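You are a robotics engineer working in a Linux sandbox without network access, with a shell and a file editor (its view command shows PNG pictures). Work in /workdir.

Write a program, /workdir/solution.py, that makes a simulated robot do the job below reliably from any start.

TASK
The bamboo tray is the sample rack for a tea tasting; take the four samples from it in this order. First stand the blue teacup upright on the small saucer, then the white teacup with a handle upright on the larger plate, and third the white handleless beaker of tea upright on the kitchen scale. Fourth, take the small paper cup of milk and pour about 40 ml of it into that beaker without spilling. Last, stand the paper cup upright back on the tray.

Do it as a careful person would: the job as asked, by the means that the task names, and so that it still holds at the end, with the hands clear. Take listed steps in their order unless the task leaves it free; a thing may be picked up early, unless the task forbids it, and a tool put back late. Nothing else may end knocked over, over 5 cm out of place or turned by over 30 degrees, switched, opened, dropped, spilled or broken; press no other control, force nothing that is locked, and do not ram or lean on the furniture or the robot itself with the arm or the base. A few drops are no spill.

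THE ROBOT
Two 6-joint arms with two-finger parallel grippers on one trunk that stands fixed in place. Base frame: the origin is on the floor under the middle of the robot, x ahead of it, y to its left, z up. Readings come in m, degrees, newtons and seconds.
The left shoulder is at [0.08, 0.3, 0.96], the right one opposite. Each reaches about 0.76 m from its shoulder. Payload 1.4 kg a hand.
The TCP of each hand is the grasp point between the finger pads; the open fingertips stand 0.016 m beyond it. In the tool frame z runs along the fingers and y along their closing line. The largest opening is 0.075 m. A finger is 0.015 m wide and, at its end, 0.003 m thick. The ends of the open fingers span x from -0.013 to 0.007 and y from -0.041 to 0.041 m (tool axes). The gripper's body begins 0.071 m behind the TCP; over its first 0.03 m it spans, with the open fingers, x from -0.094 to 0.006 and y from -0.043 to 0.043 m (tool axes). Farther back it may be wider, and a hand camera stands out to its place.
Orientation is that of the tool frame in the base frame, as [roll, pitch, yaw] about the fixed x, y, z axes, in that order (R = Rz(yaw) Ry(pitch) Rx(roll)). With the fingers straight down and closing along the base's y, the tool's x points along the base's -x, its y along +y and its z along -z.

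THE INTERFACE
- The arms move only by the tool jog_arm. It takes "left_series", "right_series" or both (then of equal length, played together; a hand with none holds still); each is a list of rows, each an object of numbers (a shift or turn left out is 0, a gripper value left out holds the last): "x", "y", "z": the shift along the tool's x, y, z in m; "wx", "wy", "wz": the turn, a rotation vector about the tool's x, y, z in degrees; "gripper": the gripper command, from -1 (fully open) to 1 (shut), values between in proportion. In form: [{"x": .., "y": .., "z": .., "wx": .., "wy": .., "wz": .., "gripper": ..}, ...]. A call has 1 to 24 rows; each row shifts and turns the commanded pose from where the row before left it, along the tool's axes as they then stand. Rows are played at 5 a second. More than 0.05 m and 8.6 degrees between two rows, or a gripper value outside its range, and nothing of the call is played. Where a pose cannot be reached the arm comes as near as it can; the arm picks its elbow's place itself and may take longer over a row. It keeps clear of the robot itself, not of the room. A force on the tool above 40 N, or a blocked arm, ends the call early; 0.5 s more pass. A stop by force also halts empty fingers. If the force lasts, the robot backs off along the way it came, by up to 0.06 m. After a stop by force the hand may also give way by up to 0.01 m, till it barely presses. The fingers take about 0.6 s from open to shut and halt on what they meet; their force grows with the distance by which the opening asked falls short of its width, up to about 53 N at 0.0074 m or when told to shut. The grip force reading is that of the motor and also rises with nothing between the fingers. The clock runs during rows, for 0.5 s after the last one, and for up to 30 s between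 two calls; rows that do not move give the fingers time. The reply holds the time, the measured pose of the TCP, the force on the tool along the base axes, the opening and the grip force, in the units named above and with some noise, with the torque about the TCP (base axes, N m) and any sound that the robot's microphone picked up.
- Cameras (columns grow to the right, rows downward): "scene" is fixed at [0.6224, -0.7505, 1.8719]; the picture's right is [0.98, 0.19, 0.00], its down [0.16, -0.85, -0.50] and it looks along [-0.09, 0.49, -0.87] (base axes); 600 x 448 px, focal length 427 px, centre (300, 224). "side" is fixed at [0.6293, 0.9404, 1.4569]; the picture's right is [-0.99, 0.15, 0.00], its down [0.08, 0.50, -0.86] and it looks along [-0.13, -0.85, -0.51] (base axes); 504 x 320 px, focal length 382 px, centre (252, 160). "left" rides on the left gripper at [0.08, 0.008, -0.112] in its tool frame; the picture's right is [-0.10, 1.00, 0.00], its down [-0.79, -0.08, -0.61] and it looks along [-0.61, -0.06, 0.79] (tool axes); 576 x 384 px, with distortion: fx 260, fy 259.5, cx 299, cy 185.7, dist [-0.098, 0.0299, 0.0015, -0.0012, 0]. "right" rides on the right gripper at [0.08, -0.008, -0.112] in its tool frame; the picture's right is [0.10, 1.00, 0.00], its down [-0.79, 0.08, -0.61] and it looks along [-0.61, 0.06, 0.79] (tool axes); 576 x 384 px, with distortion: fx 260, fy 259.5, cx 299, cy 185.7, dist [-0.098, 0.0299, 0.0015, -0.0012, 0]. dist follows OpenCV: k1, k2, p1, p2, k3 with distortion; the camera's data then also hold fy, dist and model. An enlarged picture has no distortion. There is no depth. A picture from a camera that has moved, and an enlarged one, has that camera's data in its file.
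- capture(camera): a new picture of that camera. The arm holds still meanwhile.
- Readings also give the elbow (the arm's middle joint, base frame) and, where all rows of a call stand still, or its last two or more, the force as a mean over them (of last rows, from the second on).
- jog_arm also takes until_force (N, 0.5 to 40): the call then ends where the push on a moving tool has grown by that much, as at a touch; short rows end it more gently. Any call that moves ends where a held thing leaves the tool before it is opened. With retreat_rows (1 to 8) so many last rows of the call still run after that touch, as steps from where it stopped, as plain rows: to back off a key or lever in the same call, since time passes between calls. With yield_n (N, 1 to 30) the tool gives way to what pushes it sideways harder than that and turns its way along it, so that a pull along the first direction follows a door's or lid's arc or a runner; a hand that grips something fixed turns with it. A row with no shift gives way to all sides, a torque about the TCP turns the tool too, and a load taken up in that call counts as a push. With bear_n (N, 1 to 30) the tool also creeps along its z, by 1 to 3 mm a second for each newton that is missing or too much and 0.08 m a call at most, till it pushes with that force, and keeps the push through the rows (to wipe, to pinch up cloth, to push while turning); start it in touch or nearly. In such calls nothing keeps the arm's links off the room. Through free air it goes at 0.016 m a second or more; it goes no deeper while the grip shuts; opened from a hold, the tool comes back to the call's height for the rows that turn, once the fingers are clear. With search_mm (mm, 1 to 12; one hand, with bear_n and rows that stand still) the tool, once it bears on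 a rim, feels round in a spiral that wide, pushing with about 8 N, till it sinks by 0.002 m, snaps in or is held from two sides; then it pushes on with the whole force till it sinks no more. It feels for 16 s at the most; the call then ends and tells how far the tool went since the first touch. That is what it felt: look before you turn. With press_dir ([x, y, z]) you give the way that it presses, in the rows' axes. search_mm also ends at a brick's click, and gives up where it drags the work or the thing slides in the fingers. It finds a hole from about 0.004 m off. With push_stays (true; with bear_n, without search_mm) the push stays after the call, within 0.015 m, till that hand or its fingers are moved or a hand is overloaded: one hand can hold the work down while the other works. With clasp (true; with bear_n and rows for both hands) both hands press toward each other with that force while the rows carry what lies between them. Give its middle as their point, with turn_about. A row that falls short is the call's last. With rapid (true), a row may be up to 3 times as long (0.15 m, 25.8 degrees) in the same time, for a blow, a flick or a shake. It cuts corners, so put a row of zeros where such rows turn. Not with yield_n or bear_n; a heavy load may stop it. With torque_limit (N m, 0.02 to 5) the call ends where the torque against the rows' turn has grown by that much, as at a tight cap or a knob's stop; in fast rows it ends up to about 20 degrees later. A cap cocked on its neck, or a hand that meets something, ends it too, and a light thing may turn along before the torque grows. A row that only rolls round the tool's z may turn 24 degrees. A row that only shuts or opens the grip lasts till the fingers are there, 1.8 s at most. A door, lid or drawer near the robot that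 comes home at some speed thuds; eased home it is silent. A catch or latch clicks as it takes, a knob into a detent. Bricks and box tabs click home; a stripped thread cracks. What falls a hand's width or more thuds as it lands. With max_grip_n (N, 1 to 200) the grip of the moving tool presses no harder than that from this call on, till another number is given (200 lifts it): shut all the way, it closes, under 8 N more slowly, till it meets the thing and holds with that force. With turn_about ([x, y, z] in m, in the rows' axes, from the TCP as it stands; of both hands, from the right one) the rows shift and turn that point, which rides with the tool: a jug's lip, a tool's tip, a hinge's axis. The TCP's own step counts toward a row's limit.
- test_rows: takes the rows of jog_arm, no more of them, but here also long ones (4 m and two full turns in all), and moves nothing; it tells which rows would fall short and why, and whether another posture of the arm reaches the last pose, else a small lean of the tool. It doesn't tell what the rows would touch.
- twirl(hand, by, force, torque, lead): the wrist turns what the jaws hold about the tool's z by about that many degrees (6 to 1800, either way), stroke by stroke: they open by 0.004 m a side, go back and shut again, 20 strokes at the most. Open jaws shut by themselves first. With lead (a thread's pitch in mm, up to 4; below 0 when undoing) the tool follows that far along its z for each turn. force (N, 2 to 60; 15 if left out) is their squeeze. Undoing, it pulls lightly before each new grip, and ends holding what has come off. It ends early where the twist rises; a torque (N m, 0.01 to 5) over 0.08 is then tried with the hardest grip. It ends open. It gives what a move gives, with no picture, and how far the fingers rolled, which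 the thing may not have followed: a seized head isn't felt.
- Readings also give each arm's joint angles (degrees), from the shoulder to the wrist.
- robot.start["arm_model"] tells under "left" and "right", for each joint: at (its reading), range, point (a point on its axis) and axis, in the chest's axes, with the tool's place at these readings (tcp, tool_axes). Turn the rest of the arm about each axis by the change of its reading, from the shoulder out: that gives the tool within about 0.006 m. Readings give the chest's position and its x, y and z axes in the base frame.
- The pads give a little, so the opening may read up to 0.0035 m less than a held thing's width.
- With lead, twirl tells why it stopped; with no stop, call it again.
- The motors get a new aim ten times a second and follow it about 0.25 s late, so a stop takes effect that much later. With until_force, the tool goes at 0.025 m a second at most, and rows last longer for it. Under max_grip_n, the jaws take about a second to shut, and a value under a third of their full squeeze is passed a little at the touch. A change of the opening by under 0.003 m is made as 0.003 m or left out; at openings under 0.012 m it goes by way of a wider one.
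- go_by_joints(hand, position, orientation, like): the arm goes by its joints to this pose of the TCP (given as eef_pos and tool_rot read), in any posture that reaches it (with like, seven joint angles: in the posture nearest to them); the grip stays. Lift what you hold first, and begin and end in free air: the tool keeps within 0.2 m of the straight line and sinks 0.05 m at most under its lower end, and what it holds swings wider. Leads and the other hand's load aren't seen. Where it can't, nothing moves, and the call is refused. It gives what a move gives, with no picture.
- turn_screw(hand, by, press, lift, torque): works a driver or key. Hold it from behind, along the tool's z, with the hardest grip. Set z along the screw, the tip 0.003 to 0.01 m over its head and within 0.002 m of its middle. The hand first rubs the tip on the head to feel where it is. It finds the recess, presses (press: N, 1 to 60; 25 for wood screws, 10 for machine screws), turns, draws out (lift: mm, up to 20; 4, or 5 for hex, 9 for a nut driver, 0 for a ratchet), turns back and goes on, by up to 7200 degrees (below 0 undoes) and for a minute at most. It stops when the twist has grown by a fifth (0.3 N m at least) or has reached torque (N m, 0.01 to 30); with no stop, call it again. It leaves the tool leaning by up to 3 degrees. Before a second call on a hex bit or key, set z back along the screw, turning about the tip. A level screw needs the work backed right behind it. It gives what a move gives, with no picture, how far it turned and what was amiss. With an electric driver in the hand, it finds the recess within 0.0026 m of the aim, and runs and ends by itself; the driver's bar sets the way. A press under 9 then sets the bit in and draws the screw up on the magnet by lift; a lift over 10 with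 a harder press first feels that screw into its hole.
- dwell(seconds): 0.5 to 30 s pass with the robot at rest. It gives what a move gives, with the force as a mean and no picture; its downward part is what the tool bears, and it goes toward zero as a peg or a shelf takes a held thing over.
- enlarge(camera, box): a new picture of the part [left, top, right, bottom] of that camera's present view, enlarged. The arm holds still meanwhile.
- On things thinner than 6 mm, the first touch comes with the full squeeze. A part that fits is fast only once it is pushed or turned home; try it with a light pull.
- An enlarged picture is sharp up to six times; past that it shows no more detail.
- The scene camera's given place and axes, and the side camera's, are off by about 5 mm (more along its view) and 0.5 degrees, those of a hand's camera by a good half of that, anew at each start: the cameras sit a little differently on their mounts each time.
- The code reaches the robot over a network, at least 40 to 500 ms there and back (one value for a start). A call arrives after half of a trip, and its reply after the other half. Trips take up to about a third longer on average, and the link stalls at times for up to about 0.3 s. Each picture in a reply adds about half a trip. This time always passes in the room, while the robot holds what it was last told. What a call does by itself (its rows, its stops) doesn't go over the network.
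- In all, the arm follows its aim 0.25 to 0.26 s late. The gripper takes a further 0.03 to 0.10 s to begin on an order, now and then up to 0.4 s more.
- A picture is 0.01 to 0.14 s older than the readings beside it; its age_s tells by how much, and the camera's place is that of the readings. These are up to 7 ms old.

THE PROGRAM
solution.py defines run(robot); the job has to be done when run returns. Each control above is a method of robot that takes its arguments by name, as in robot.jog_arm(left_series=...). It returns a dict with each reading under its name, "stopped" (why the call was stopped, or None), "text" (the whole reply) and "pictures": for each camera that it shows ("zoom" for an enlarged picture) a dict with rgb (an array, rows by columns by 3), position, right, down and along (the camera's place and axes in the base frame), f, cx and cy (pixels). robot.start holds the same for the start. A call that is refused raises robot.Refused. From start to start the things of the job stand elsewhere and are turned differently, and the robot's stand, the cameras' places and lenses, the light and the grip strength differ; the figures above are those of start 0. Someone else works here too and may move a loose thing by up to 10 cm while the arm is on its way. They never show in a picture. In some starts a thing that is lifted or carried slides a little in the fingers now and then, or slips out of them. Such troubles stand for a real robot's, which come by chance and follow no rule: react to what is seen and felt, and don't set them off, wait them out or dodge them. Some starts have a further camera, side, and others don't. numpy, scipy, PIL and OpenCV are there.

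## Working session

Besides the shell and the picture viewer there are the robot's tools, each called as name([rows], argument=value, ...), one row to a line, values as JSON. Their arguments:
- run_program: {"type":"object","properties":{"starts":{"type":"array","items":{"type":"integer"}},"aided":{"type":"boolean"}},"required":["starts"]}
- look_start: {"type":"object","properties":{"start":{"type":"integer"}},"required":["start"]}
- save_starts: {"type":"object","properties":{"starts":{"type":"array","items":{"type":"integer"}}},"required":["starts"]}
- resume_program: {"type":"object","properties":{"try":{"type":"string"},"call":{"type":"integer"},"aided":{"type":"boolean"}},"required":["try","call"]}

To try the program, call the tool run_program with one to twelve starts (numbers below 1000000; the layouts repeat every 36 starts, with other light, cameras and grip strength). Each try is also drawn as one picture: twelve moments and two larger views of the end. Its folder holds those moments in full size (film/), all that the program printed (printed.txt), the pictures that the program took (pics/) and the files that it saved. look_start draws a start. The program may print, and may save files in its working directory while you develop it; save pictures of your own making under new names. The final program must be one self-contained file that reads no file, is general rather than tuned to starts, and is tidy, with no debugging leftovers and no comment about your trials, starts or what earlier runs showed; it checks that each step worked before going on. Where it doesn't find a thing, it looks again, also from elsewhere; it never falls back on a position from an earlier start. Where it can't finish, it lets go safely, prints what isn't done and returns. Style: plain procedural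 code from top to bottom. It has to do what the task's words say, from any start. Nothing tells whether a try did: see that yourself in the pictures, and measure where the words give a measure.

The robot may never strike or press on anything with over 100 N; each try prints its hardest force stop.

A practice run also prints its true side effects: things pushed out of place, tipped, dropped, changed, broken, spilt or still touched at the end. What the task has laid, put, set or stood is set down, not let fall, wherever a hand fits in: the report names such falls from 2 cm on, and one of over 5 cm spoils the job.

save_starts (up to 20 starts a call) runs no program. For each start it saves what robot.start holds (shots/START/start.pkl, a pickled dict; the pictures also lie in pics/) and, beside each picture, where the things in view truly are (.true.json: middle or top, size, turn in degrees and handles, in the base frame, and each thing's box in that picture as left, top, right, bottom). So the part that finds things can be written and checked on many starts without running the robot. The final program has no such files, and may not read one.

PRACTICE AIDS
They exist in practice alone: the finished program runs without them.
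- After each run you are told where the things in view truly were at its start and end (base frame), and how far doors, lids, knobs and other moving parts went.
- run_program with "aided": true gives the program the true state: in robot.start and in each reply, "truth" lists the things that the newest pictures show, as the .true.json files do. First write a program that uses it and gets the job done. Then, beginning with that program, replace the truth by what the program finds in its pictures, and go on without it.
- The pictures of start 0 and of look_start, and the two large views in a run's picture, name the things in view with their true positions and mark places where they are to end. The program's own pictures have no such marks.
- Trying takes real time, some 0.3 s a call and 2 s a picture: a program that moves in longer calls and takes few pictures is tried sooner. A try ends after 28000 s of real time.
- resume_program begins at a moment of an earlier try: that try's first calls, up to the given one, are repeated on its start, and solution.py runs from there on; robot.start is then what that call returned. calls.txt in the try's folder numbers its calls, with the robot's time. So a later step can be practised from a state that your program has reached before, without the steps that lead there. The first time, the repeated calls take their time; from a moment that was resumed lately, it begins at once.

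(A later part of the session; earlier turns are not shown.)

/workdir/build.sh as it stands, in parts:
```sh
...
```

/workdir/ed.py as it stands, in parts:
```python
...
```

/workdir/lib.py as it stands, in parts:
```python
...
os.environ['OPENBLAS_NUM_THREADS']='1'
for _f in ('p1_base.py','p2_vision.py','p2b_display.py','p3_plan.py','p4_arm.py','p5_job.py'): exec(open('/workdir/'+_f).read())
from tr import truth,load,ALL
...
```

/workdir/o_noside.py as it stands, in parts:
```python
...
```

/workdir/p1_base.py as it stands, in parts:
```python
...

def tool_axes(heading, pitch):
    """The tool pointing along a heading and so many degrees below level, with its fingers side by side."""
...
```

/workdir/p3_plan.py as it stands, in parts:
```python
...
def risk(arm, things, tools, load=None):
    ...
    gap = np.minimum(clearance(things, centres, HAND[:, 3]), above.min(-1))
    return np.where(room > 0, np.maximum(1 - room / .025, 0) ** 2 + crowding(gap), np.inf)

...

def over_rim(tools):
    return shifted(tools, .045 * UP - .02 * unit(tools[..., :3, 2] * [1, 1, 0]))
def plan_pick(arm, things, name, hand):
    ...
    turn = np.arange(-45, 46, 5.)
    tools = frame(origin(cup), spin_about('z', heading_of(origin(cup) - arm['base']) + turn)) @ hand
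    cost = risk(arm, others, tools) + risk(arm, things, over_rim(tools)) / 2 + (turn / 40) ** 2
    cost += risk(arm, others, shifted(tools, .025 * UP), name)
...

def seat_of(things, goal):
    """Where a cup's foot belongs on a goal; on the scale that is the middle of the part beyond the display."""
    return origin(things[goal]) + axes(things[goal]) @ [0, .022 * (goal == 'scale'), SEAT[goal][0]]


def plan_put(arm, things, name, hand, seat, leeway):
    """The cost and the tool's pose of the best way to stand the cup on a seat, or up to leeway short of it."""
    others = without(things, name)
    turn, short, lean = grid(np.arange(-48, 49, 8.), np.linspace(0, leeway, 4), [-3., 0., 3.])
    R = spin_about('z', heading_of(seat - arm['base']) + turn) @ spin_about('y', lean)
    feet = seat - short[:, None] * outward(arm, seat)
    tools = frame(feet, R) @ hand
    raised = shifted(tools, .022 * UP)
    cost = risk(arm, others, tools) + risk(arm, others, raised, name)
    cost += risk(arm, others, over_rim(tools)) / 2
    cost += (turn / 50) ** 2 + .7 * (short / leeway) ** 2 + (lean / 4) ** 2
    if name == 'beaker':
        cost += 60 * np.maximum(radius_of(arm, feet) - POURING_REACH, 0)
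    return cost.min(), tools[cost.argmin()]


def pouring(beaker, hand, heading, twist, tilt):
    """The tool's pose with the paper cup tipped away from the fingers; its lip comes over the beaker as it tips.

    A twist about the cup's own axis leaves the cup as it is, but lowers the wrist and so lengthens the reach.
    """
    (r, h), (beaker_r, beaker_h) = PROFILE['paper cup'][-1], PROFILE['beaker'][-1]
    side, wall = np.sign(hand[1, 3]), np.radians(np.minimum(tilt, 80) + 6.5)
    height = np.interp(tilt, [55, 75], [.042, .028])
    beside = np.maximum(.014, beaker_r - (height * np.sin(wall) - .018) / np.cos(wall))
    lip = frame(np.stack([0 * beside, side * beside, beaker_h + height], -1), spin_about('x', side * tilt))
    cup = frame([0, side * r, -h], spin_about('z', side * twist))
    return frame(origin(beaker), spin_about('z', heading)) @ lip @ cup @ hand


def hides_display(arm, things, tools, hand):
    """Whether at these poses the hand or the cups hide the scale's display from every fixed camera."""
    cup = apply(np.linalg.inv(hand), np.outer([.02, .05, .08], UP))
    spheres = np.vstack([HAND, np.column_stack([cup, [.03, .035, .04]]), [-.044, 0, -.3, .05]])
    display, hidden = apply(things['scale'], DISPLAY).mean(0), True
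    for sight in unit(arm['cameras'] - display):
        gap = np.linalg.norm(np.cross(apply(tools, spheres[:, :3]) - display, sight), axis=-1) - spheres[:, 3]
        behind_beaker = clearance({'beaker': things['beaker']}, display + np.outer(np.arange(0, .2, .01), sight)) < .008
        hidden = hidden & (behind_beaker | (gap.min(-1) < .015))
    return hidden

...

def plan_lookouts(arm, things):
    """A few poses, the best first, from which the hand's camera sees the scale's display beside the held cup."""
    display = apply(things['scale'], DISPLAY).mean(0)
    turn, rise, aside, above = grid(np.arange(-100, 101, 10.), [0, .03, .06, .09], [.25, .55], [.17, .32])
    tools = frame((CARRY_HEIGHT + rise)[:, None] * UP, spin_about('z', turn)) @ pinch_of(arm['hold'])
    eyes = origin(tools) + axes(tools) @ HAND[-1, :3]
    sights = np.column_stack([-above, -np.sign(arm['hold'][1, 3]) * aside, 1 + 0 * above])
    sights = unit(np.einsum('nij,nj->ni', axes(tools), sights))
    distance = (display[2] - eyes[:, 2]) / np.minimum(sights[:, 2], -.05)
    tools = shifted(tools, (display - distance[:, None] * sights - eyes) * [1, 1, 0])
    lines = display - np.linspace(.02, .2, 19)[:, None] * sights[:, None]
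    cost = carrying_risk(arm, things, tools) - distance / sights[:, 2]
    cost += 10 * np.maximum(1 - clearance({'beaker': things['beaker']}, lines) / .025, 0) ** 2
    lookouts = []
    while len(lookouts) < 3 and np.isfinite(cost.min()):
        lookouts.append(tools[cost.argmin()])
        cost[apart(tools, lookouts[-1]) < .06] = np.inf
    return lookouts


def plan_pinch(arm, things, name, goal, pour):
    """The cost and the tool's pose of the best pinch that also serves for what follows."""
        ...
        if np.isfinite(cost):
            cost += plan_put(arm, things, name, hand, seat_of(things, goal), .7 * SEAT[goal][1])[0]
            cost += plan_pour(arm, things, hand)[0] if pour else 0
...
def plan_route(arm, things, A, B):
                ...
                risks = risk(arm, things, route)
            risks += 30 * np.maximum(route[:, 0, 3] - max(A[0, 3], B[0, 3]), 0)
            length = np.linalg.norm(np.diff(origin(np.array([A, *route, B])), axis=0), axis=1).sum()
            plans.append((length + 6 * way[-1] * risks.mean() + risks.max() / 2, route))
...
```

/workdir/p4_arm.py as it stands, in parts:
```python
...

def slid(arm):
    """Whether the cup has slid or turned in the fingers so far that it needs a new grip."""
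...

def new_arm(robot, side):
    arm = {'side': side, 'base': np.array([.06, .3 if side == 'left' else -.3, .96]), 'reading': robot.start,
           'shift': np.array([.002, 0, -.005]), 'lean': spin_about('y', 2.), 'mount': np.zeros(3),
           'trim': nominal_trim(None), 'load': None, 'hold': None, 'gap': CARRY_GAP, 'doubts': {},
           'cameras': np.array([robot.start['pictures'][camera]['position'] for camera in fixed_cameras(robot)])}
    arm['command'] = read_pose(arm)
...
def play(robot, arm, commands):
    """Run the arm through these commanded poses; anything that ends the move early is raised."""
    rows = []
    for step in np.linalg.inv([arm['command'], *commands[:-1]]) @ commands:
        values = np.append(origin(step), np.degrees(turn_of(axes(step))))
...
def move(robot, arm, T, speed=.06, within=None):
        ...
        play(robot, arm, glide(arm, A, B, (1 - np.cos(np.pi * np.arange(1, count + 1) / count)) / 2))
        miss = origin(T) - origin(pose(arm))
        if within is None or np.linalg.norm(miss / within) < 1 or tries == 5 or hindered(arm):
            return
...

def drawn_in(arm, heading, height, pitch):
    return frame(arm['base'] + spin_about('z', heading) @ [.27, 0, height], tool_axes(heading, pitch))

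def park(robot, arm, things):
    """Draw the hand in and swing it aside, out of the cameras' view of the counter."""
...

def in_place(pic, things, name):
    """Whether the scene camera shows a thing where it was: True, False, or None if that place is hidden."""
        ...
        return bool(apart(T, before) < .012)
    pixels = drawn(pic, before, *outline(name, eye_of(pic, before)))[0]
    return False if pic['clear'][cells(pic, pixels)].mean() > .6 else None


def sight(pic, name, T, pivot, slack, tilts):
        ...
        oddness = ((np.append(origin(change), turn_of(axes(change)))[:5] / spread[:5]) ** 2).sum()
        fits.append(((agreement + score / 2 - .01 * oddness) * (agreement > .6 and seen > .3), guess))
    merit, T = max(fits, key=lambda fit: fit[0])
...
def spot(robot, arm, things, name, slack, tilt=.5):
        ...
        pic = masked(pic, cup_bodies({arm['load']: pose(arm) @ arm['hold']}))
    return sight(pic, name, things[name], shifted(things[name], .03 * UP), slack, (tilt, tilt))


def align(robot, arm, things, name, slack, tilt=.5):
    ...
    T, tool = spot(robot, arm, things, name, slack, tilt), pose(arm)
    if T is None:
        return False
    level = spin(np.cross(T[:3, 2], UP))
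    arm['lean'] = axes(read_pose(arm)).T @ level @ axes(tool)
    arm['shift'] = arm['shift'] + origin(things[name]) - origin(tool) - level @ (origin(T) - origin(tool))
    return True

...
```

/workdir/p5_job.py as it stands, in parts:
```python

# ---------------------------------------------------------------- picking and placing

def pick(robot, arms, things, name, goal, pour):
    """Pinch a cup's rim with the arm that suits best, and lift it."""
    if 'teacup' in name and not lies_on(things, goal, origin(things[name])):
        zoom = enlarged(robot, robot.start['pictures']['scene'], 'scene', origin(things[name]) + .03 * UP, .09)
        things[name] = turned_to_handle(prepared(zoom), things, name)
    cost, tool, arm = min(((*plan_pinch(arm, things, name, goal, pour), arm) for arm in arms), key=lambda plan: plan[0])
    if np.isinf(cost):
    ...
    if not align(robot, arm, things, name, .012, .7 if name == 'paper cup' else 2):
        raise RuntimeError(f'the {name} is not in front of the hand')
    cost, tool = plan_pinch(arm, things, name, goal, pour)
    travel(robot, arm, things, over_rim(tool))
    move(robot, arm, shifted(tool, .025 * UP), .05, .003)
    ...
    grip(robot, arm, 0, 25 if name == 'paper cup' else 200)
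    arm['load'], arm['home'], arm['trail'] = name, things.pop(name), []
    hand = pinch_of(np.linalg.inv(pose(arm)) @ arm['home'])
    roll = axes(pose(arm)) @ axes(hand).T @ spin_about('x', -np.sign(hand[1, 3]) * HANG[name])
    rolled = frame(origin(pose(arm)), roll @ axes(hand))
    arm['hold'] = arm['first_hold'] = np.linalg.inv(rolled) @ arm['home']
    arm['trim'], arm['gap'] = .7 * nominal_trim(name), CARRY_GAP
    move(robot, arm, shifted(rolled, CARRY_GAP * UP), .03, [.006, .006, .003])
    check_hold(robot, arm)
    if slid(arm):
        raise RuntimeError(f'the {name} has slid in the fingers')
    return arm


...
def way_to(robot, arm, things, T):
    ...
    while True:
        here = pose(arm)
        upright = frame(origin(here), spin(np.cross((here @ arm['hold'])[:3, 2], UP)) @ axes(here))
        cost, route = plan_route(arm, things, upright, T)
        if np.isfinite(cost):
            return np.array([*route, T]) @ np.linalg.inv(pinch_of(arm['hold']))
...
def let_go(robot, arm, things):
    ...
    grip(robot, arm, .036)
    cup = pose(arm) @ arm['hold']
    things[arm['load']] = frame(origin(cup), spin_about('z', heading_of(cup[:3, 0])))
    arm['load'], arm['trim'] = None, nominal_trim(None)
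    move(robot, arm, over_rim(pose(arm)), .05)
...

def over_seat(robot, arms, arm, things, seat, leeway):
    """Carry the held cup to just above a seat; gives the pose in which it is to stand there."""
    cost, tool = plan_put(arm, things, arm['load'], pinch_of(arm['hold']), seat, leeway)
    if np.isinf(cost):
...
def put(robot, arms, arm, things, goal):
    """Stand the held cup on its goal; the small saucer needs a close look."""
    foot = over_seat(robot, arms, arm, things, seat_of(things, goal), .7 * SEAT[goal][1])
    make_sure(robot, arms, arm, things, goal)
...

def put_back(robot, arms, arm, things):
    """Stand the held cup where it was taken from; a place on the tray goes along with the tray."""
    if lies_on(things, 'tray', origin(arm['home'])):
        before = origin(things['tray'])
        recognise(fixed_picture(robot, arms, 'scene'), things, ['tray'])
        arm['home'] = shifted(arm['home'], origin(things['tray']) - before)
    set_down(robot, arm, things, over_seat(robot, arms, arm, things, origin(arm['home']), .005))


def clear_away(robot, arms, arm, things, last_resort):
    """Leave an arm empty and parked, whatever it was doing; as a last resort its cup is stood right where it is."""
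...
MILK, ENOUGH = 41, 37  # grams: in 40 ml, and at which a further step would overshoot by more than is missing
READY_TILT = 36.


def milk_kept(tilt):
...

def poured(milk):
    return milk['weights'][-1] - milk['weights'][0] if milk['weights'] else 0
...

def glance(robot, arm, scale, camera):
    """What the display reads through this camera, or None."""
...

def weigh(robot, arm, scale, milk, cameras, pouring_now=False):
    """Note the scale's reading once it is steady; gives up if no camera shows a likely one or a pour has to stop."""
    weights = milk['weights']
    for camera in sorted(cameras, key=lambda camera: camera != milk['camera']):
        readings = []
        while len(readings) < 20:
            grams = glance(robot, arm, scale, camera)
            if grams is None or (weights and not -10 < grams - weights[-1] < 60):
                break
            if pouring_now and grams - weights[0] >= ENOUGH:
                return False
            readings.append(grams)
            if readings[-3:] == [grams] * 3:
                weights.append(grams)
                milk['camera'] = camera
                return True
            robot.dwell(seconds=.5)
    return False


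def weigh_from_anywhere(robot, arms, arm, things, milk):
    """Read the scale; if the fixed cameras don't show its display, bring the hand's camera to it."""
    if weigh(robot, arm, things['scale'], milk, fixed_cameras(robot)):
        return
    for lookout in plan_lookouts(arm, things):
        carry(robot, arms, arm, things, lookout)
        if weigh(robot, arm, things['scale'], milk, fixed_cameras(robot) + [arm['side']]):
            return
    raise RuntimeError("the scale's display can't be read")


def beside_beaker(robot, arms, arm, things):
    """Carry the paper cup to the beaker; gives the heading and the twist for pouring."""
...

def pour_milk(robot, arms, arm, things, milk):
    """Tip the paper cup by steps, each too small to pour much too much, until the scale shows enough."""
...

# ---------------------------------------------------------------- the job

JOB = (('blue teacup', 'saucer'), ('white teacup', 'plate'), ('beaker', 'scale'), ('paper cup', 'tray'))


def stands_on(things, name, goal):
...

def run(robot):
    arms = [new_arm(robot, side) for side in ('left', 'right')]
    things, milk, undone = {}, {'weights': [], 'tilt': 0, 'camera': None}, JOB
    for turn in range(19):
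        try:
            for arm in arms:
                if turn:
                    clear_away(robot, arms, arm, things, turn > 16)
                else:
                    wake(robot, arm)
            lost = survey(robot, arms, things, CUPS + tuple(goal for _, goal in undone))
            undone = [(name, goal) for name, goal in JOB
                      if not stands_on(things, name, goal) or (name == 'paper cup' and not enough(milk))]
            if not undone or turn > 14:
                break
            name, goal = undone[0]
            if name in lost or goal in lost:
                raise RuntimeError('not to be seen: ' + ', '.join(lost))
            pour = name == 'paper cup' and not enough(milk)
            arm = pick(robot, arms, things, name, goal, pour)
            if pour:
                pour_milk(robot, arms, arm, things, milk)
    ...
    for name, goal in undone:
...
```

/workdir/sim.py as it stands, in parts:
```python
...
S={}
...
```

```bash
cd /workdir; cat > e1.py <<'E'
from ed import F
# ---- planning
f=F('p3_plan.py')
f.r("""    return np.where(room > 0, np.maximum(1 - room / .025, 0) ** 2 + crowding(gap), np.inf)""",
"""    return np.where(room > -.008, np.maximum(1 - room / .025, 0) ** 2 - 600 * room.clip(-1, 0) + crowding(gap), np.inf)""")
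f.r("""    tools = frame(origin(cup), spin_about('z', heading_of(origin(cup) - arm['base']) + turn)) @ hand
""","""    lean = spin(np.cross(UP, cup[:3, 2]))
    tools = frame(origin(cup), lean @ spin_about('z', heading_of(origin(cup) - arm['base']) + turn)) @ hand
""")
f.cut("def seat_of(","def pouring(",'''def seat_of(things, goal):
    """Where a cup's foot belongs on a goal; on the scale that is the middle of the part beyond the display."""
    return origin(things[goal]) + axes(things[goal]) @ [0, .018 * (goal == 'scale'), SEAT[goal][0]]


def hiding(things, feet, eyes):
    """From 0 to 1, how nearly the beaker, with its foot at each place, hides the scale's display from each eye."""
    corners = apply(things['scale'], DISPLAY)
    lines = corners + np.arange(0, .2, .01)[:, None, None] * unit(eyes[:, None, None] - corners)
    gap = clearance({'beaker': frame()}, lines.reshape(len(eyes), -1, 3) - feet[..., None, None, :])
    return np.maximum(1 - gap / .015, 0)


def seats_on(arm, things, goal):
    """Places for a cup's foot on a goal, and their costs; on the scale it must suit the pouring and the reading."""
    spread = np.vstack([0 * UP, circle(8) / 2, circle(12)])
    seats, cost = seat_of(things, goal) + .7 * SEAT[goal][1] * spread, .7 * (spread ** 2).sum(1)
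    if goal == 'scale':
        cost += 60 * np.maximum(radius_of(arm, seats) - POURING_REACH, 0)
        cost += 3 * hiding(things, seats, arm['cameras']).mean(1)
    return seats, cost


def spare_seats(arm, things):
    """Places on the tray with room for the held cup, and their costs, which grow with the way there."""
    x, y, z = grid(np.linspace(-.1, .1, 9), np.linspace(-.08, .08, 7), SEAT['tray'][0])
    seats = apply(things['tray'], np.column_stack([x, y, z]))
    cost = crowding(clearance(without(things, *FLATS), seats[:, None], .06))
    return seats, cost + 15 * apart(frame(seats), pose(arm) @ arm['hold'])


def plan_put(arm, things, name, hand, seats, costs):
    """The cost and the tool's pose of the best way to stand the cup on one of these seats."""
    others = without(things, name)
    seat, turn, lean = grid(np.arange(len(seats)), np.arange(-48, 49, 8.), [-3., 0., 3.])
    R = spin_about('z', heading_of(seats[seat] - arm['base']) + turn) @ spin_about('y', lean)
    tools = frame(seats[seat], R) @ hand
    cost = risk(arm, others, tools) + risk(arm, others, shifted(tools, .022 * UP), name)
    cost += risk(arm, others, over_rim(tools)) / 2 + costs[seat] + (turn / 50) ** 2 + (lean / 4) ** 2
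    return cost.min(), tools[cost.argmin()]


''')
f.r("""    for sight in unit(arm['cameras'] - display):
        gap = np.linalg.norm(np.cross(apply(tools, spheres[:, :3]) - display, sight), axis=-1) - spheres[:, 3]
        behind_beaker = clearance({'beaker': things['beaker']}, display + np.outer(np.arange(0, .2, .01), sight)) < .008
        hidden = hidden & (behind_beaker | (gap.min(-1) < .015))
""","""    for sight in unit(arm['cameras'] - display)[hiding(things, origin(things['beaker']), arm['cameras']) < 1]:
        gap = np.linalg.norm(np.cross(apply(tools, spheres[:, :3]) - display, sight), axis=-1) - spheres[:, 3]
        hidden &= gap.min(-1) < .015
""")
f.r("display, hidden = apply(things['scale'], DISPLAY).mean(0), True","display, hidden = apply(things['scale'], DISPLAY).mean(0), np.ones(tools.shape[:-2], bool)")
f.cut("def plan_lookouts(","def plan_pinch(",'''def plan_lookouts(arm, things):
    """A few poses, the best first, from which the empty hand's camera looks down on the scale's display."""
    display = apply(things['scale'], DISPLAY).mean(0)
    turn, radius, height, pitch = grid(np.arange(-30, 31, 10.), np.arange(.27, .56, .04), [.14, .2, .26, .32],
                                       np.arange(35, 90, 8.))
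    tools = drawn_in(arm, heading_of(display - arm['base']) + turn, height, pitch, radius)
    eyes = origin(tools) + axes(tools) @ HAND[-1, :3]
    x, y, z = np.einsum('ni,nij->jn', display - eyes, axes(tools))
    cost = risk(arm, things, tools) + 10 * hiding(things, origin(things['beaker']), eyes)
    cost += ((x / z + .25) / .1) ** 2 + (y / z / .6) ** 2 + 2 * (x * x + y * y + z * z) / (eyes - display)[:, 2]
    lookouts = []
    while len(lookouts) < 3 and np.isfinite(cost.min()):
        lookouts.append(tools[cost.argmin()])
        cost[apart(tools, lookouts[-1]) < .06] = np.inf
    return lookouts


''')
f.r("""seat_of(things, goal), .7 * SEAT[goal][1])[0]""","""*seats_on(arm, things, goal))[0]""")
f.r('''def over_rim(tools):''','''def drawn_in(arm, heading, height, pitch, radius=.27):
    """The tool's pose at a height over the arm's base, pointing away from it."""
    out = spin_about('z', heading)[..., 0]
    return frame(arm['base'] + (radius * out.T).T + np.multiply.outer(height, UP), tool_axes(heading, pitch))


def over_rim(tools):''')
f.r("""            risks += 30 * np.maximum(route[:, 0, 3] - max(A[0, 3], B[0, 3]), 0)
""","""            risks = (risks + 30 * np.maximum(route[:, 0, 3] - max(A[0, 3], B[0, 3]), 0))[1:]
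""")
f.w()

# ---- arm
f=F('p4_arm.py')
f.cut("def slid(arm):","def new_arm",'''def check_slide(arm):
    """Ask for a new grip if the cup has slid or turned far in the fingers."""
    sunk = pinch_of(arm['hold'])[2, 3] - pinch_of(arm['first_hold'])[2, 3]
    if sunk > .008 or angle_between(arm['first_hold'], arm['hold']) > 14:
        arm['first_hold'] = arm['hold']
        raise RuntimeError(f"the {arm['load']} has slid in the fingers")


def uncalibrated():
    return {'shift': np.array([.002, 0, -.005]), 'lean': spin_about('y', 2.)}


''')
f.r("""           'shift': np.array([.002, 0, -.005]), 'lean': spin_about('y', 2.), 'mount': np.zeros(3),
           'trim': nominal_trim(None), 'load': None, 'hold': None, 'gap': CARRY_GAP, 'doubts': {},
""","""           **uncalibrated(), 'mount': np.zeros(3), 'trim': nominal_trim(None),
           'load': None, 'hold': None, 'gap': CARRY_GAP, 'doubts': {},
""")
f.r('''    """Run the arm through these commanded poses; anything that ends the move early is raised."""
    rows = []
''','''    """Run the arm through these commands, drawn in to its reach; anything that ends the move early is raised."""
    beyond = np.maximum(.002 - joint_room(arm, commands), 0)
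    if beyond[-1] > .018:
        raise RuntimeError(f"the {arm['side']} arm can't reach so far")
    commands, rows = shifted(commands, -1.25 * beyond.clip(0, .018)[:, None] * outward(arm, origin(commands))), []
''')
f.r("""        miss = origin(T) - origin(pose(arm))
        if within""","""        T = shifted(T, origin(arm['command']) - origin(B))
        miss = origin(T) - origin(pose(arm))
        if within""")
f.cut("def drawn_in(","def park(","")
f.r("""    pixels = drawn(pic, before, *outline(name, eye_of(pic, before)))[0]
    return False if pic['clear'][cells(pic, pixels)].mean() > .6 else None
""","""    T, agreement, seen = refine(pic, name, before, before, np.array([.004, .004, .002, 0, 0, .01]))
    if convincing(agreement, seen) and apart(T, before) < .012:
        return True
    return False if seen > .6 else None
""")
f.r('''def in_place(''','''def convincing(agreement, seen):
    """Whether a fitted outline can be believed; the less of it is in view, the better that has to agree."""
    return agreement > np.interp(seen, [.14, .15, .3], [1, .9, .6])


def in_place(''')
f.r("(agreement > .6 and seen > .3), guess","convincing(agreement, seen), guess")
f.r("""    return sight(pic, name, things[name], shifted(things[name], .03 * UP), slack, (tilt, tilt))
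""","""    for lean in (tilt, 4 * tilt):
        T = sight(pic, name, things[name], shifted(things[name], .03 * UP), slack, (lean, lean))
        if T is not None:
            break
    return T
""")
f.r("""    if T is None:
        return False
    level = spin(np.cross(T[:3, 2], UP))
""","""    if T is None:
        return False
    if tilt_of(np.linalg.inv(things[name]) @ T) > 6:  # more than the arm is ever off: the thing stands on an edge
        things[name] = T
    level = spin(np.cross(T[:3, 2], things[name][:3, 2]))
""")
f.w()

# ---- job
f=F('p5_job.py')
f.r("""    if 'teacup' in name and not lies_on(things, goal, origin(things[name])):
        zoom = enlarged(robot, robot.start['pictures']['scene'], 'scene', origin(things[name]) + .03 * UP, .09)
        things[name] = turned_to_handle(prepared(zoom), things, name)
    cost, tool, arm =""","""    things[name] = upright(things[name])
    cost, tool, arm =""")
f.r("""        raise RuntimeError(f'the {name} is not in front of the hand')
    cost, tool = plan_pinch(arm, things, name, goal, pour)
""","""        arm.update(uncalibrated())
        raise RuntimeError(f'the {name} is not in front of the hand')
    if 'teacup' in name and not lies_on(things, goal, origin(things[name])):
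        things[name] = turned_to_handle(hand_picture(robot, arm), things, name)
    cost, tool = plan_pinch(arm, things, name, goal, pour)
    if np.isinf(cost):
        raise RuntimeError(f"the {arm['side']} hand can't take the {name} to the {goal}")
""")
f.r("""    arm['load'], arm['home'], arm['trail'] = name, things.pop(name), []
    hand = pinch_of(np.linalg.inv(pose(arm)) @ arm['home'])
""","""    arm['load'], arm['trail'], cup = name, [], things.pop(name)
    hand = pinch_of(np.linalg.inv(pose(arm)) @ cup)
""")
f.r("np.linalg.inv(rolled) @ arm['home']","np.linalg.inv(rolled) @ cup")
f.r("""    if slid(arm):
        raise RuntimeError(f'the {name} has slid in the fingers')
    return arm
""","""    check_slide(arm)
    return arm
""")
f.r("""        here = pose(arm)
        upright = frame(origin(here), spin(np.cross((here @ arm['hold'])[:3, 2], UP)) @ axes(here))
        cost, route = plan_route(arm, things, upright, T)
""","""        here = pose(arm)
        righted = frame(origin(here), spin(np.cross((here @ arm['hold'])[:3, 2], UP)) @ axes(here))
        cost, route = plan_route(arm, things, righted, T)
""")
f.r("""            check_hold(robot, arm)
        if step % 2""","""            check_hold(robot, arm)
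        if lies_on(things, 'tray', origin(foot)):
            check_slide(arm)
        if step % 2""")
f.r("""    cup = pose(arm) @ arm['hold']
    things[arm['load']] = frame(origin(cup), spin_about('z', heading_of(cup[:3, 0])))
""","""    things[arm['load']] = upright(pose(arm) @ arm['hold'])
""")
f.r('''def over_seat(robot, arms, arm, things, seat, leeway):
    """Carry the held cup to just above a seat; gives the pose in which it is to stand there."""
    cost, tool = plan_put(arm, things, arm['load'], pinch_of(arm['hold']), seat, leeway)''','''def over_seat(robot, arms, arm, things, seats, costs):
    """Carry the held cup to just above the best of these seats; gives the pose in which it is to stand there."""
    cost, tool = plan_put(arm, things, arm['load'], pinch_of(arm['hold']), seats, costs)''')
f.r("seat_of(things, goal), .7 * SEAT[goal][1])","*seats_on(arm, things, goal))")
f.cut("def put_back(","def clear_away",'''def put_back(robot, arms, arm, things):
    """Stand the held cup on the nearest free part of the tray."""
    recognise(fixed_picture(robot, arms, 'scene'), things, ['tray'])
    set_down(robot, arm, things, over_seat(robot, arms, arm, things, *spare_seats(arm, things)))


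''')
f.r("READY_TILT = 36.\n","READY_TILT = 36.\nBLIND_TILT = 60.  # a cup that is a third full only begins to pour here\n")
f.cut("def poured(milk):","def glance",'''def wanting(milk):
    return milk['poured'] < ENOUGH and milk['tilt'] < 90


''')
f.cut("def weigh(robot","def beside_beaker",'''def weigh(robot, arm, scale, milk, cameras, pouring_now=False):
    """Note the scale's reading once it is steady or a pour has to stop; False if no camera shows a likely one."""
    for camera in sorted(cameras, key=lambda camera: camera != milk['camera']):
        readings = []
        while len(readings) < 20:
            grams = glance(robot, arm, scale, camera)
            before = grams if milk['before'] is None else milk['before']
            if grams is None or not -5 < grams - before < 100:
                break
            readings.append(grams)
            if readings[-3:] == [grams] * 3 or (pouring_now and grams - before >= ENOUGH):
                milk.update(before=before, poured=grams - before, camera=camera, known=not pouring_now)
                return True
            robot.dwell(seconds=.5)
    return False


def weigh_from_anywhere(robot, arms, things, milk):
    """Read the scale with the hands free; if no fixed camera shows its display, bring a hand's camera to it."""
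    arm = min(arms, key=lambda arm: radius_of(arm, origin(things['scale'])))
    if weigh(robot, arm, things['scale'], milk, fixed_cameras(robot)):
        return
    for lookout in plan_lookouts(arm, things):
        travel(robot, arm, things, lookout)
        seen = weigh(robot, arm, things['scale'], milk, [arm['side']])
        park(robot, arm, things)
        if seen:
            return
    raise RuntimeError("the scale's display can't be read")


''')
f.cut("def pour_milk(","# ------------------------------------------------------------"+"---- the job",'''def pour_by_steps(robot, arm, things, milk, way):
    """Tip the cup by steps, each too small to pour too much, until the scale shows enough or can't be read."""
    while wanting(milk):
        tilt, milk['known'] = next_tilt(milk['tilt'], max(.75 * (MILK - milk['poured']), 4.5)), False
        tip(robot, arm, things['beaker'], way, tilt)
        milk['tilt'] = tilt
        if not weigh(robot, arm, things['scale'], milk, fixed_cameras(robot), True) and tilt > BLIND_TILT:
            robot.dwell(seconds=3)
            return


def pour_milk(robot, arms, arm, things, milk):
    """Pour, right the cup and read the scale, again if milk is wanting; ends early if the display is hidden."""
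    for _ in range(4):
        way = beside_beaker(robot, arms, arm, things)
        try:
            tip(robot, arm, things['beaker'], way, READY_TILT, .003)
            check_hold(robot, arm)
            check_slide(arm)
            make_sure(robot, arms, arm, things, 'beaker')
            align(robot, arm, things, 'beaker', .006)
            tip(robot, arm, things['beaker'], way, READY_TILT, .003)
            pour_by_steps(robot, arm, things, milk, way)
        finally:
            if holding(arm):
                tip(robot, arm, things['beaker'], way, 0.)
        if not (weigh(robot, arm, things['scale'], milk, fixed_cameras(robot)) and wanting(milk)):
            return


''')
f.cut("def run(robot):",None,'''def run(robot):
    arms = [new_arm(robot, side) for side in ('left', 'right')]
    milk = {'before': None, 'poured': 0, 'known': False, 'tilt': READY_TILT, 'camera': None}
    things, lost, undone = {}, [], JOB
    for turn in range(TURNS + 4):
        try:
            for arm in arms:
                if turn:
                    clear_away(robot, arms, arm, things, turn > TURNS + 1)
                else:
                    wake(robot, arm)
            lost = survey(robot, arms, things, ('tray',) + CUPS + tuple(goal for _, goal in undone))
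            if stands_on(things, 'beaker', 'scale') and not milk['known']:
                weigh_from_anywhere(robot, arms, things, milk)
            undone = [(name, goal) for name, goal in JOB
                      if not stands_on(things, name, goal) or (name == 'paper cup' and wanting(milk))]
            if not undone or turn >= TURNS:
                break
            name, goal = undone[0]
            if name in lost or goal in lost or 'tray' in lost:
                raise RuntimeError('not to be seen: ' + ', '.join(lost))
            pour = name == 'paper cup' and wanting(milk)
            arm = pick(robot, arms, things, name, goal, pour)
            if pour:
                pour_milk(robot, arms, arm, things, milk)
            put(robot, arms, arm, things, goal)
        except (RuntimeError, robot.Refused) as trouble:
            print(f'Interrupted: {trouble}.')
    print(f"The scale gained {milk['poured']} g of milk.")
    for name, goal in JOB:
        if not stands_on(things, name, goal):
            print(f'Not done: the {name} is not in its place on the {goal}.')
        elif name in lost:
            print(f'Not checked: the {name} could not be seen on the {goal}.')
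    if milk['poured'] < ENOUGH:
        print('Not done: the scale has not shown 40 ml of milk.')
''')
f.r("""('paper cup', 'tray'))
""","""('paper cup', 'tray'))
TURNS = 18  # picks in all, with those that have to be done again
""")
f.w()
F('p1_base.py').r('''def tool_axes(''','''def upright(T):
    return frame(origin(T), spin_about('z', heading_of(T[:3, 0])))


def tool_axes(''').w()
F('sim.py').cut("def weigh(","_pick=pick",'''def weigh(robot,arm,scale,milk,cams,now=False):
    own=cams==[arm['side']]; S['own']=S.get('own',0)+own
    if not own:
        if arm['load']: hid=hides_display(arm,S['W'],pose(arm)[None],pinch_of(arm['hold']))[0]
        else: hid=hiding(S['W'],origin(S['W']['beaker']),arm['cameras']).min()>=1
        if hid or os.environ.get('OWN'): return False
    else:
        e=apply(pose(arm),HAND[-1:,:3]); d=e[0]-apply(scale,DISPLAY).mean(0)
        if S['own']==1: S['txt']+=f" LOOK h{hiding(S['W'],origin(S['W']['beaker']),e)[0]:.1f} d{np.linalg.norm(d):.2f} e{np.degrees(np.arcsin(unit(d)[2])):.0f}"
    milk.update(before=300,poured=round(max(0,98-milk_kept(milk['tilt']))),known=not now); return True
''').r("""S['txt']+=f" tw{h[1]:.0f} side{np.sign(hand[1,3]):.0f} hid{hides_display(arm,things,pouring(things['beaker'],hand,*h,np.array([45.,60,75])),hand).sum()}\"""","""S['txt']+=f" [tw{h[1]:.0f} s{np.sign(hand[1,3]):.0f} hid{hides_display(arm,things,pouring(things['beaker'],hand,*h,np.array([45.,60,75])),hand).sum()}]\"""").r("S['txt'][:40]","S['txt'][:110]").r("calls=0,","calls=0,own=0,").r("recognise=check_hold=","hand_picture=recognise=check_hold=").r("def play(robot,arm,commands):\n","def play(robot,arm,commands):\n    S['over']=max(S.get('over',0),-joint_room(arm,commands).min())\n").w()
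E
python3 e1.py && sh build.sh && awk 'length>120' solution.py; python3 - <<'E'
exec(open('lib.py').read())
t=36.;print([(round(t:=float(next_tilt(t,30.75)),1),round(milk_kept(t))) for _ in range(6)],milk_kept(.01),milk_kept(60))
E
nproc; time python3 sim.py 0 9
```

```text
[(44.6, 160), (51.7, 130), (57.7, 99), (63.5, 68), (70.1, 37), (79.3, 7)] 293.1964061002602 86.24051844864962
2
0  r45 r39 l36 l38 [tw0 s-1 hid0] room 20 gap 21 cgap 19 x 439 z 945 calls 194 14s [] white teacup move<carry | beaker tray 0
9  r45 r30 l42 l45 [tw0 s-1 hid3] l45 [tw0 s-1 hid3] room 9 gap 6 cgap 17 x 473 z 952 calls 247 26s [] None move<pick | white teacup tray 19
real	0m41.192s
user	0m38.744s
sys	0m2.350s
```

```bash
cd /workdir; python3 - <<'E'
from ed import F
F('p5_job.py').r("""        if not weigh(robot, arm, things['scale'], milk, fixed_cameras(robot), True) and tilt > BLIND_TILT:
""","""        seen = weigh(robot, arm, things['scale'], milk, fixed_cameras(robot), True)
        if not seen and (tilt > BLIND_TILT or milk['poured'] > 2):
""").w()
E
(NOSIDE=1 python3 sim.py $(seq 0 19) $(seq 108 117) > s_a.txt 2>&1 &) ; NOSIDE=1 timeout 560 python3 sim.py $(seq 144 163) $(seq 118 127) > s_b.txt 2>&1; cat s_a.txt s_b.txt | cut -c1-230
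```

```text
0  r45 r39 l36 l38 [tw0 s-1 hid0] room 20 gap 21 cgap 19 x 439 z 945 calls 194 21s [] white teacup move<carry | beaker tray 0
1  r45 r32 l34 l30 [tw0 s-1 hid0] room 19 gap 8 cgap 20 x 430 z 937 calls 182 20s [] white teacup move<carry | white teacup tray 19
2  r45 r32 l40 l40 [tw0 s-1 hid2] [tw0 s-1 hid2] room 14 gap 14 cgap 19 x 466 z 944 calls 197 22s [] None travel<pick | white teacup tray 19
3  r45 r32 l40 l45 [tw0 s-1 hid0] room 14 gap 12 cgap 19 x 441 z 937 calls 187 22s [] None travel<pick | white teacup tray 19
4  r45 r33 l38 l42 [tw0 s-1 hid0] room 11 gap 20 cgap 19 x 474 z 937 calls 193 18s [] white teacup move<step_to | white teacup tray 19
5  r45 r29 l46 l43 [tw0 s-1 hid0] room 15 gap 12 cgap 19 x 427 z 937 calls 189 20s [] white teacup move<step_to | white teacup tray 19
6  r45 r33 l40 l45 [tw0 s-1 hid3] [tw0 s-1 hid3] room 14 gap 15 cgap 18 x 478 z 937 calls 202 20s [] None travel<pick | white teacup blue teacup 19
7  r45 r32 l44 l42 [tw0 s-1 hid0] room 11 gap 16 cgap 20 x 442 z 952 calls 180 24s [] white teacup move<step_to | white teacup tray 19
8  r45 r35 l46 l45 [tw0 s-1 hid3] l45 [tw0 s-1 hid3] room 14 gap 21 cgap 17 x 396 z 937 calls 269 29s [] white teacup move<step_to | white teacup tray 0
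9  r45 r30 l42 l45 [tw0 s-1 hid3] l45 [tw0 s-1 hid3] room 9 gap 6 cgap 17 x 473 z 952 calls 247 23s [] None move<pick | white teacup tray 19
10  r45 r32 l40 l45 [tw0 s-1 hid2] room 14 gap 12 cgap 19 x 485 z 937 calls 194 17s [] None travel<pick | white teacup blue teacup 19
11  r45 r32 l36 l30 [tw6 s-1 hid0] room 12 gap 16 cgap 19 x 479 z 937 calls 176 13s [] white teacup move<step_to | white teacup tray 19
12  r45 r31 l46 LOOK h0.0 d0.34 e44 l45 [tw0 s-1 hid3] l45 [tw0 s-1 hid3] room 12 gap 18 cgap 18 x 444 z 937 calls 269 19s [] white teacup move<step_to | white teacup tray 19
13  r45 r33 l36 l32 [tw0 s-1 hid1] room 11 gap 21 cgap 19 x 463 z 937 calls 185 16s [] white teacup move<carry | beaker tray 0
14  r45 r32 l40 l43 [tw0 s-1 hid0] room 11 gap 12 cgap 19 x 484 z 942 calls 194 16s [] white teacup move<step_to | white teacup blue teacup 19
15  r45 r32 l40 l45 [tw0 s-1 hid0] room 14 gap 4 cgap 19 x 427 z 937 calls 189 20s [] None travel<pick | white teacup tray 19
16  r45 r41 l42 l38 [tw0 s-1 hid0] room 22 gap 22 cgap 20 x 417 z 937 calls 178 15s [] None move<pick | white teacup plate 0
17  r45 r35 l46 l45 [tw0 s-1 hid0] room 18 gap 22 cgap 18 x 437 z 938 calls 193 14s [] white teacup move<step_to | white teacup plate 0
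18  r45 r35 l46 l45 [tw0 s-1 hid0] room 22 gap 22 cgap 19 x 399 z 938 calls 184 21s [] None travel<pick | white teacup plate 0
19  r45 r41 l46 l45 [tw0 s-1 hid0] room 22 gap 23 cgap 20 x 394 z 937 calls 191 18s [] None move<pick | white teacup plate 0
108  r45 r39 l36 l36 [tw0 s-1 hid3] l36 [tw0 s-1 hid3] room 20 gap 21 cgap 19 x 439 z 944 calls 270 24s [] None travel<pick | beaker tray 0
109  r45 r32 l34 l30 [tw6 s-1 hid0] room 19 gap 8 cgap 19 x 430 z 937 calls 180 18s [] white teacup move<carry | white teacup tray 19
110  r45 r32 l40 l42 [tw0 s-1 hid3] [tw0 s-1 hid3] room 14 gap 14 cgap 19 x 466 z 952 calls 196 16s [] None travel<pick | white teacup tray 19
111  r45 r32 l40 l45 [tw0 s-1 hid0] room 14 gap 12 cgap 19 x 441 z 937 calls 184 18s [] None travel<pick | white teacup tray 19
112  r45 r33 l38 l42 [tw0 s-1 hid0] room 11 gap 20 cgap 19 x 474 z 937 calls 193 11s [] white teacup move<step_to | white teacup tray 19
113  r45 r29 l46 l45 [tw0 s-1 hid0] room 15 gap 12 cgap 19 x 427 z 937 calls 191 12s [] white teacup move<step_to | white teacup tray 19
114  r45 r33 l40 l45 [tw0 s-1 hid0] room 14 gap 15 cgap 18 x 478 z 937 calls 189 14s [] None travel<pick | white teacup blue teacup 19
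115  r45 r32 l44 l42 [tw0 s-1 hid0] room 11 gap 16 cgap 20 x 442 z 952 calls 180 15s [] white teacup move<step_to | white teacup tray 19
116  r45 r35 l46 l45 [tw0 s-1 hid3] l45 [tw0 s-1 hid3] room 14 gap 21 cgap 17 x 396 z 937 calls 269 23s [] white teacup move<step_to | white teacup tray 0
117  r45 r30 l42 l34 [tw0 s-1 hid0] room 9 gap 6 cgap 18 x 473 z 952 calls 184 18s [] None move<pick | white teacup tray 19
```

```bash
cd /workdir; pkill -f sim.py; python3 - <<'E'
from ed import F
F('dbg.py').r("_wrap('plan_lookouts'","_wrap('weigh',lambda r,robot,arm,scale,milk,*a:_log('  weigh',r,{k:(round(float(v),1) if k=='tilt' else v) for k,v in milk.items()}))\n_wrap('plan_lookouts'").w()
E
sh build.sh dbg.py o_noside.py
```

```text
(no output)
```

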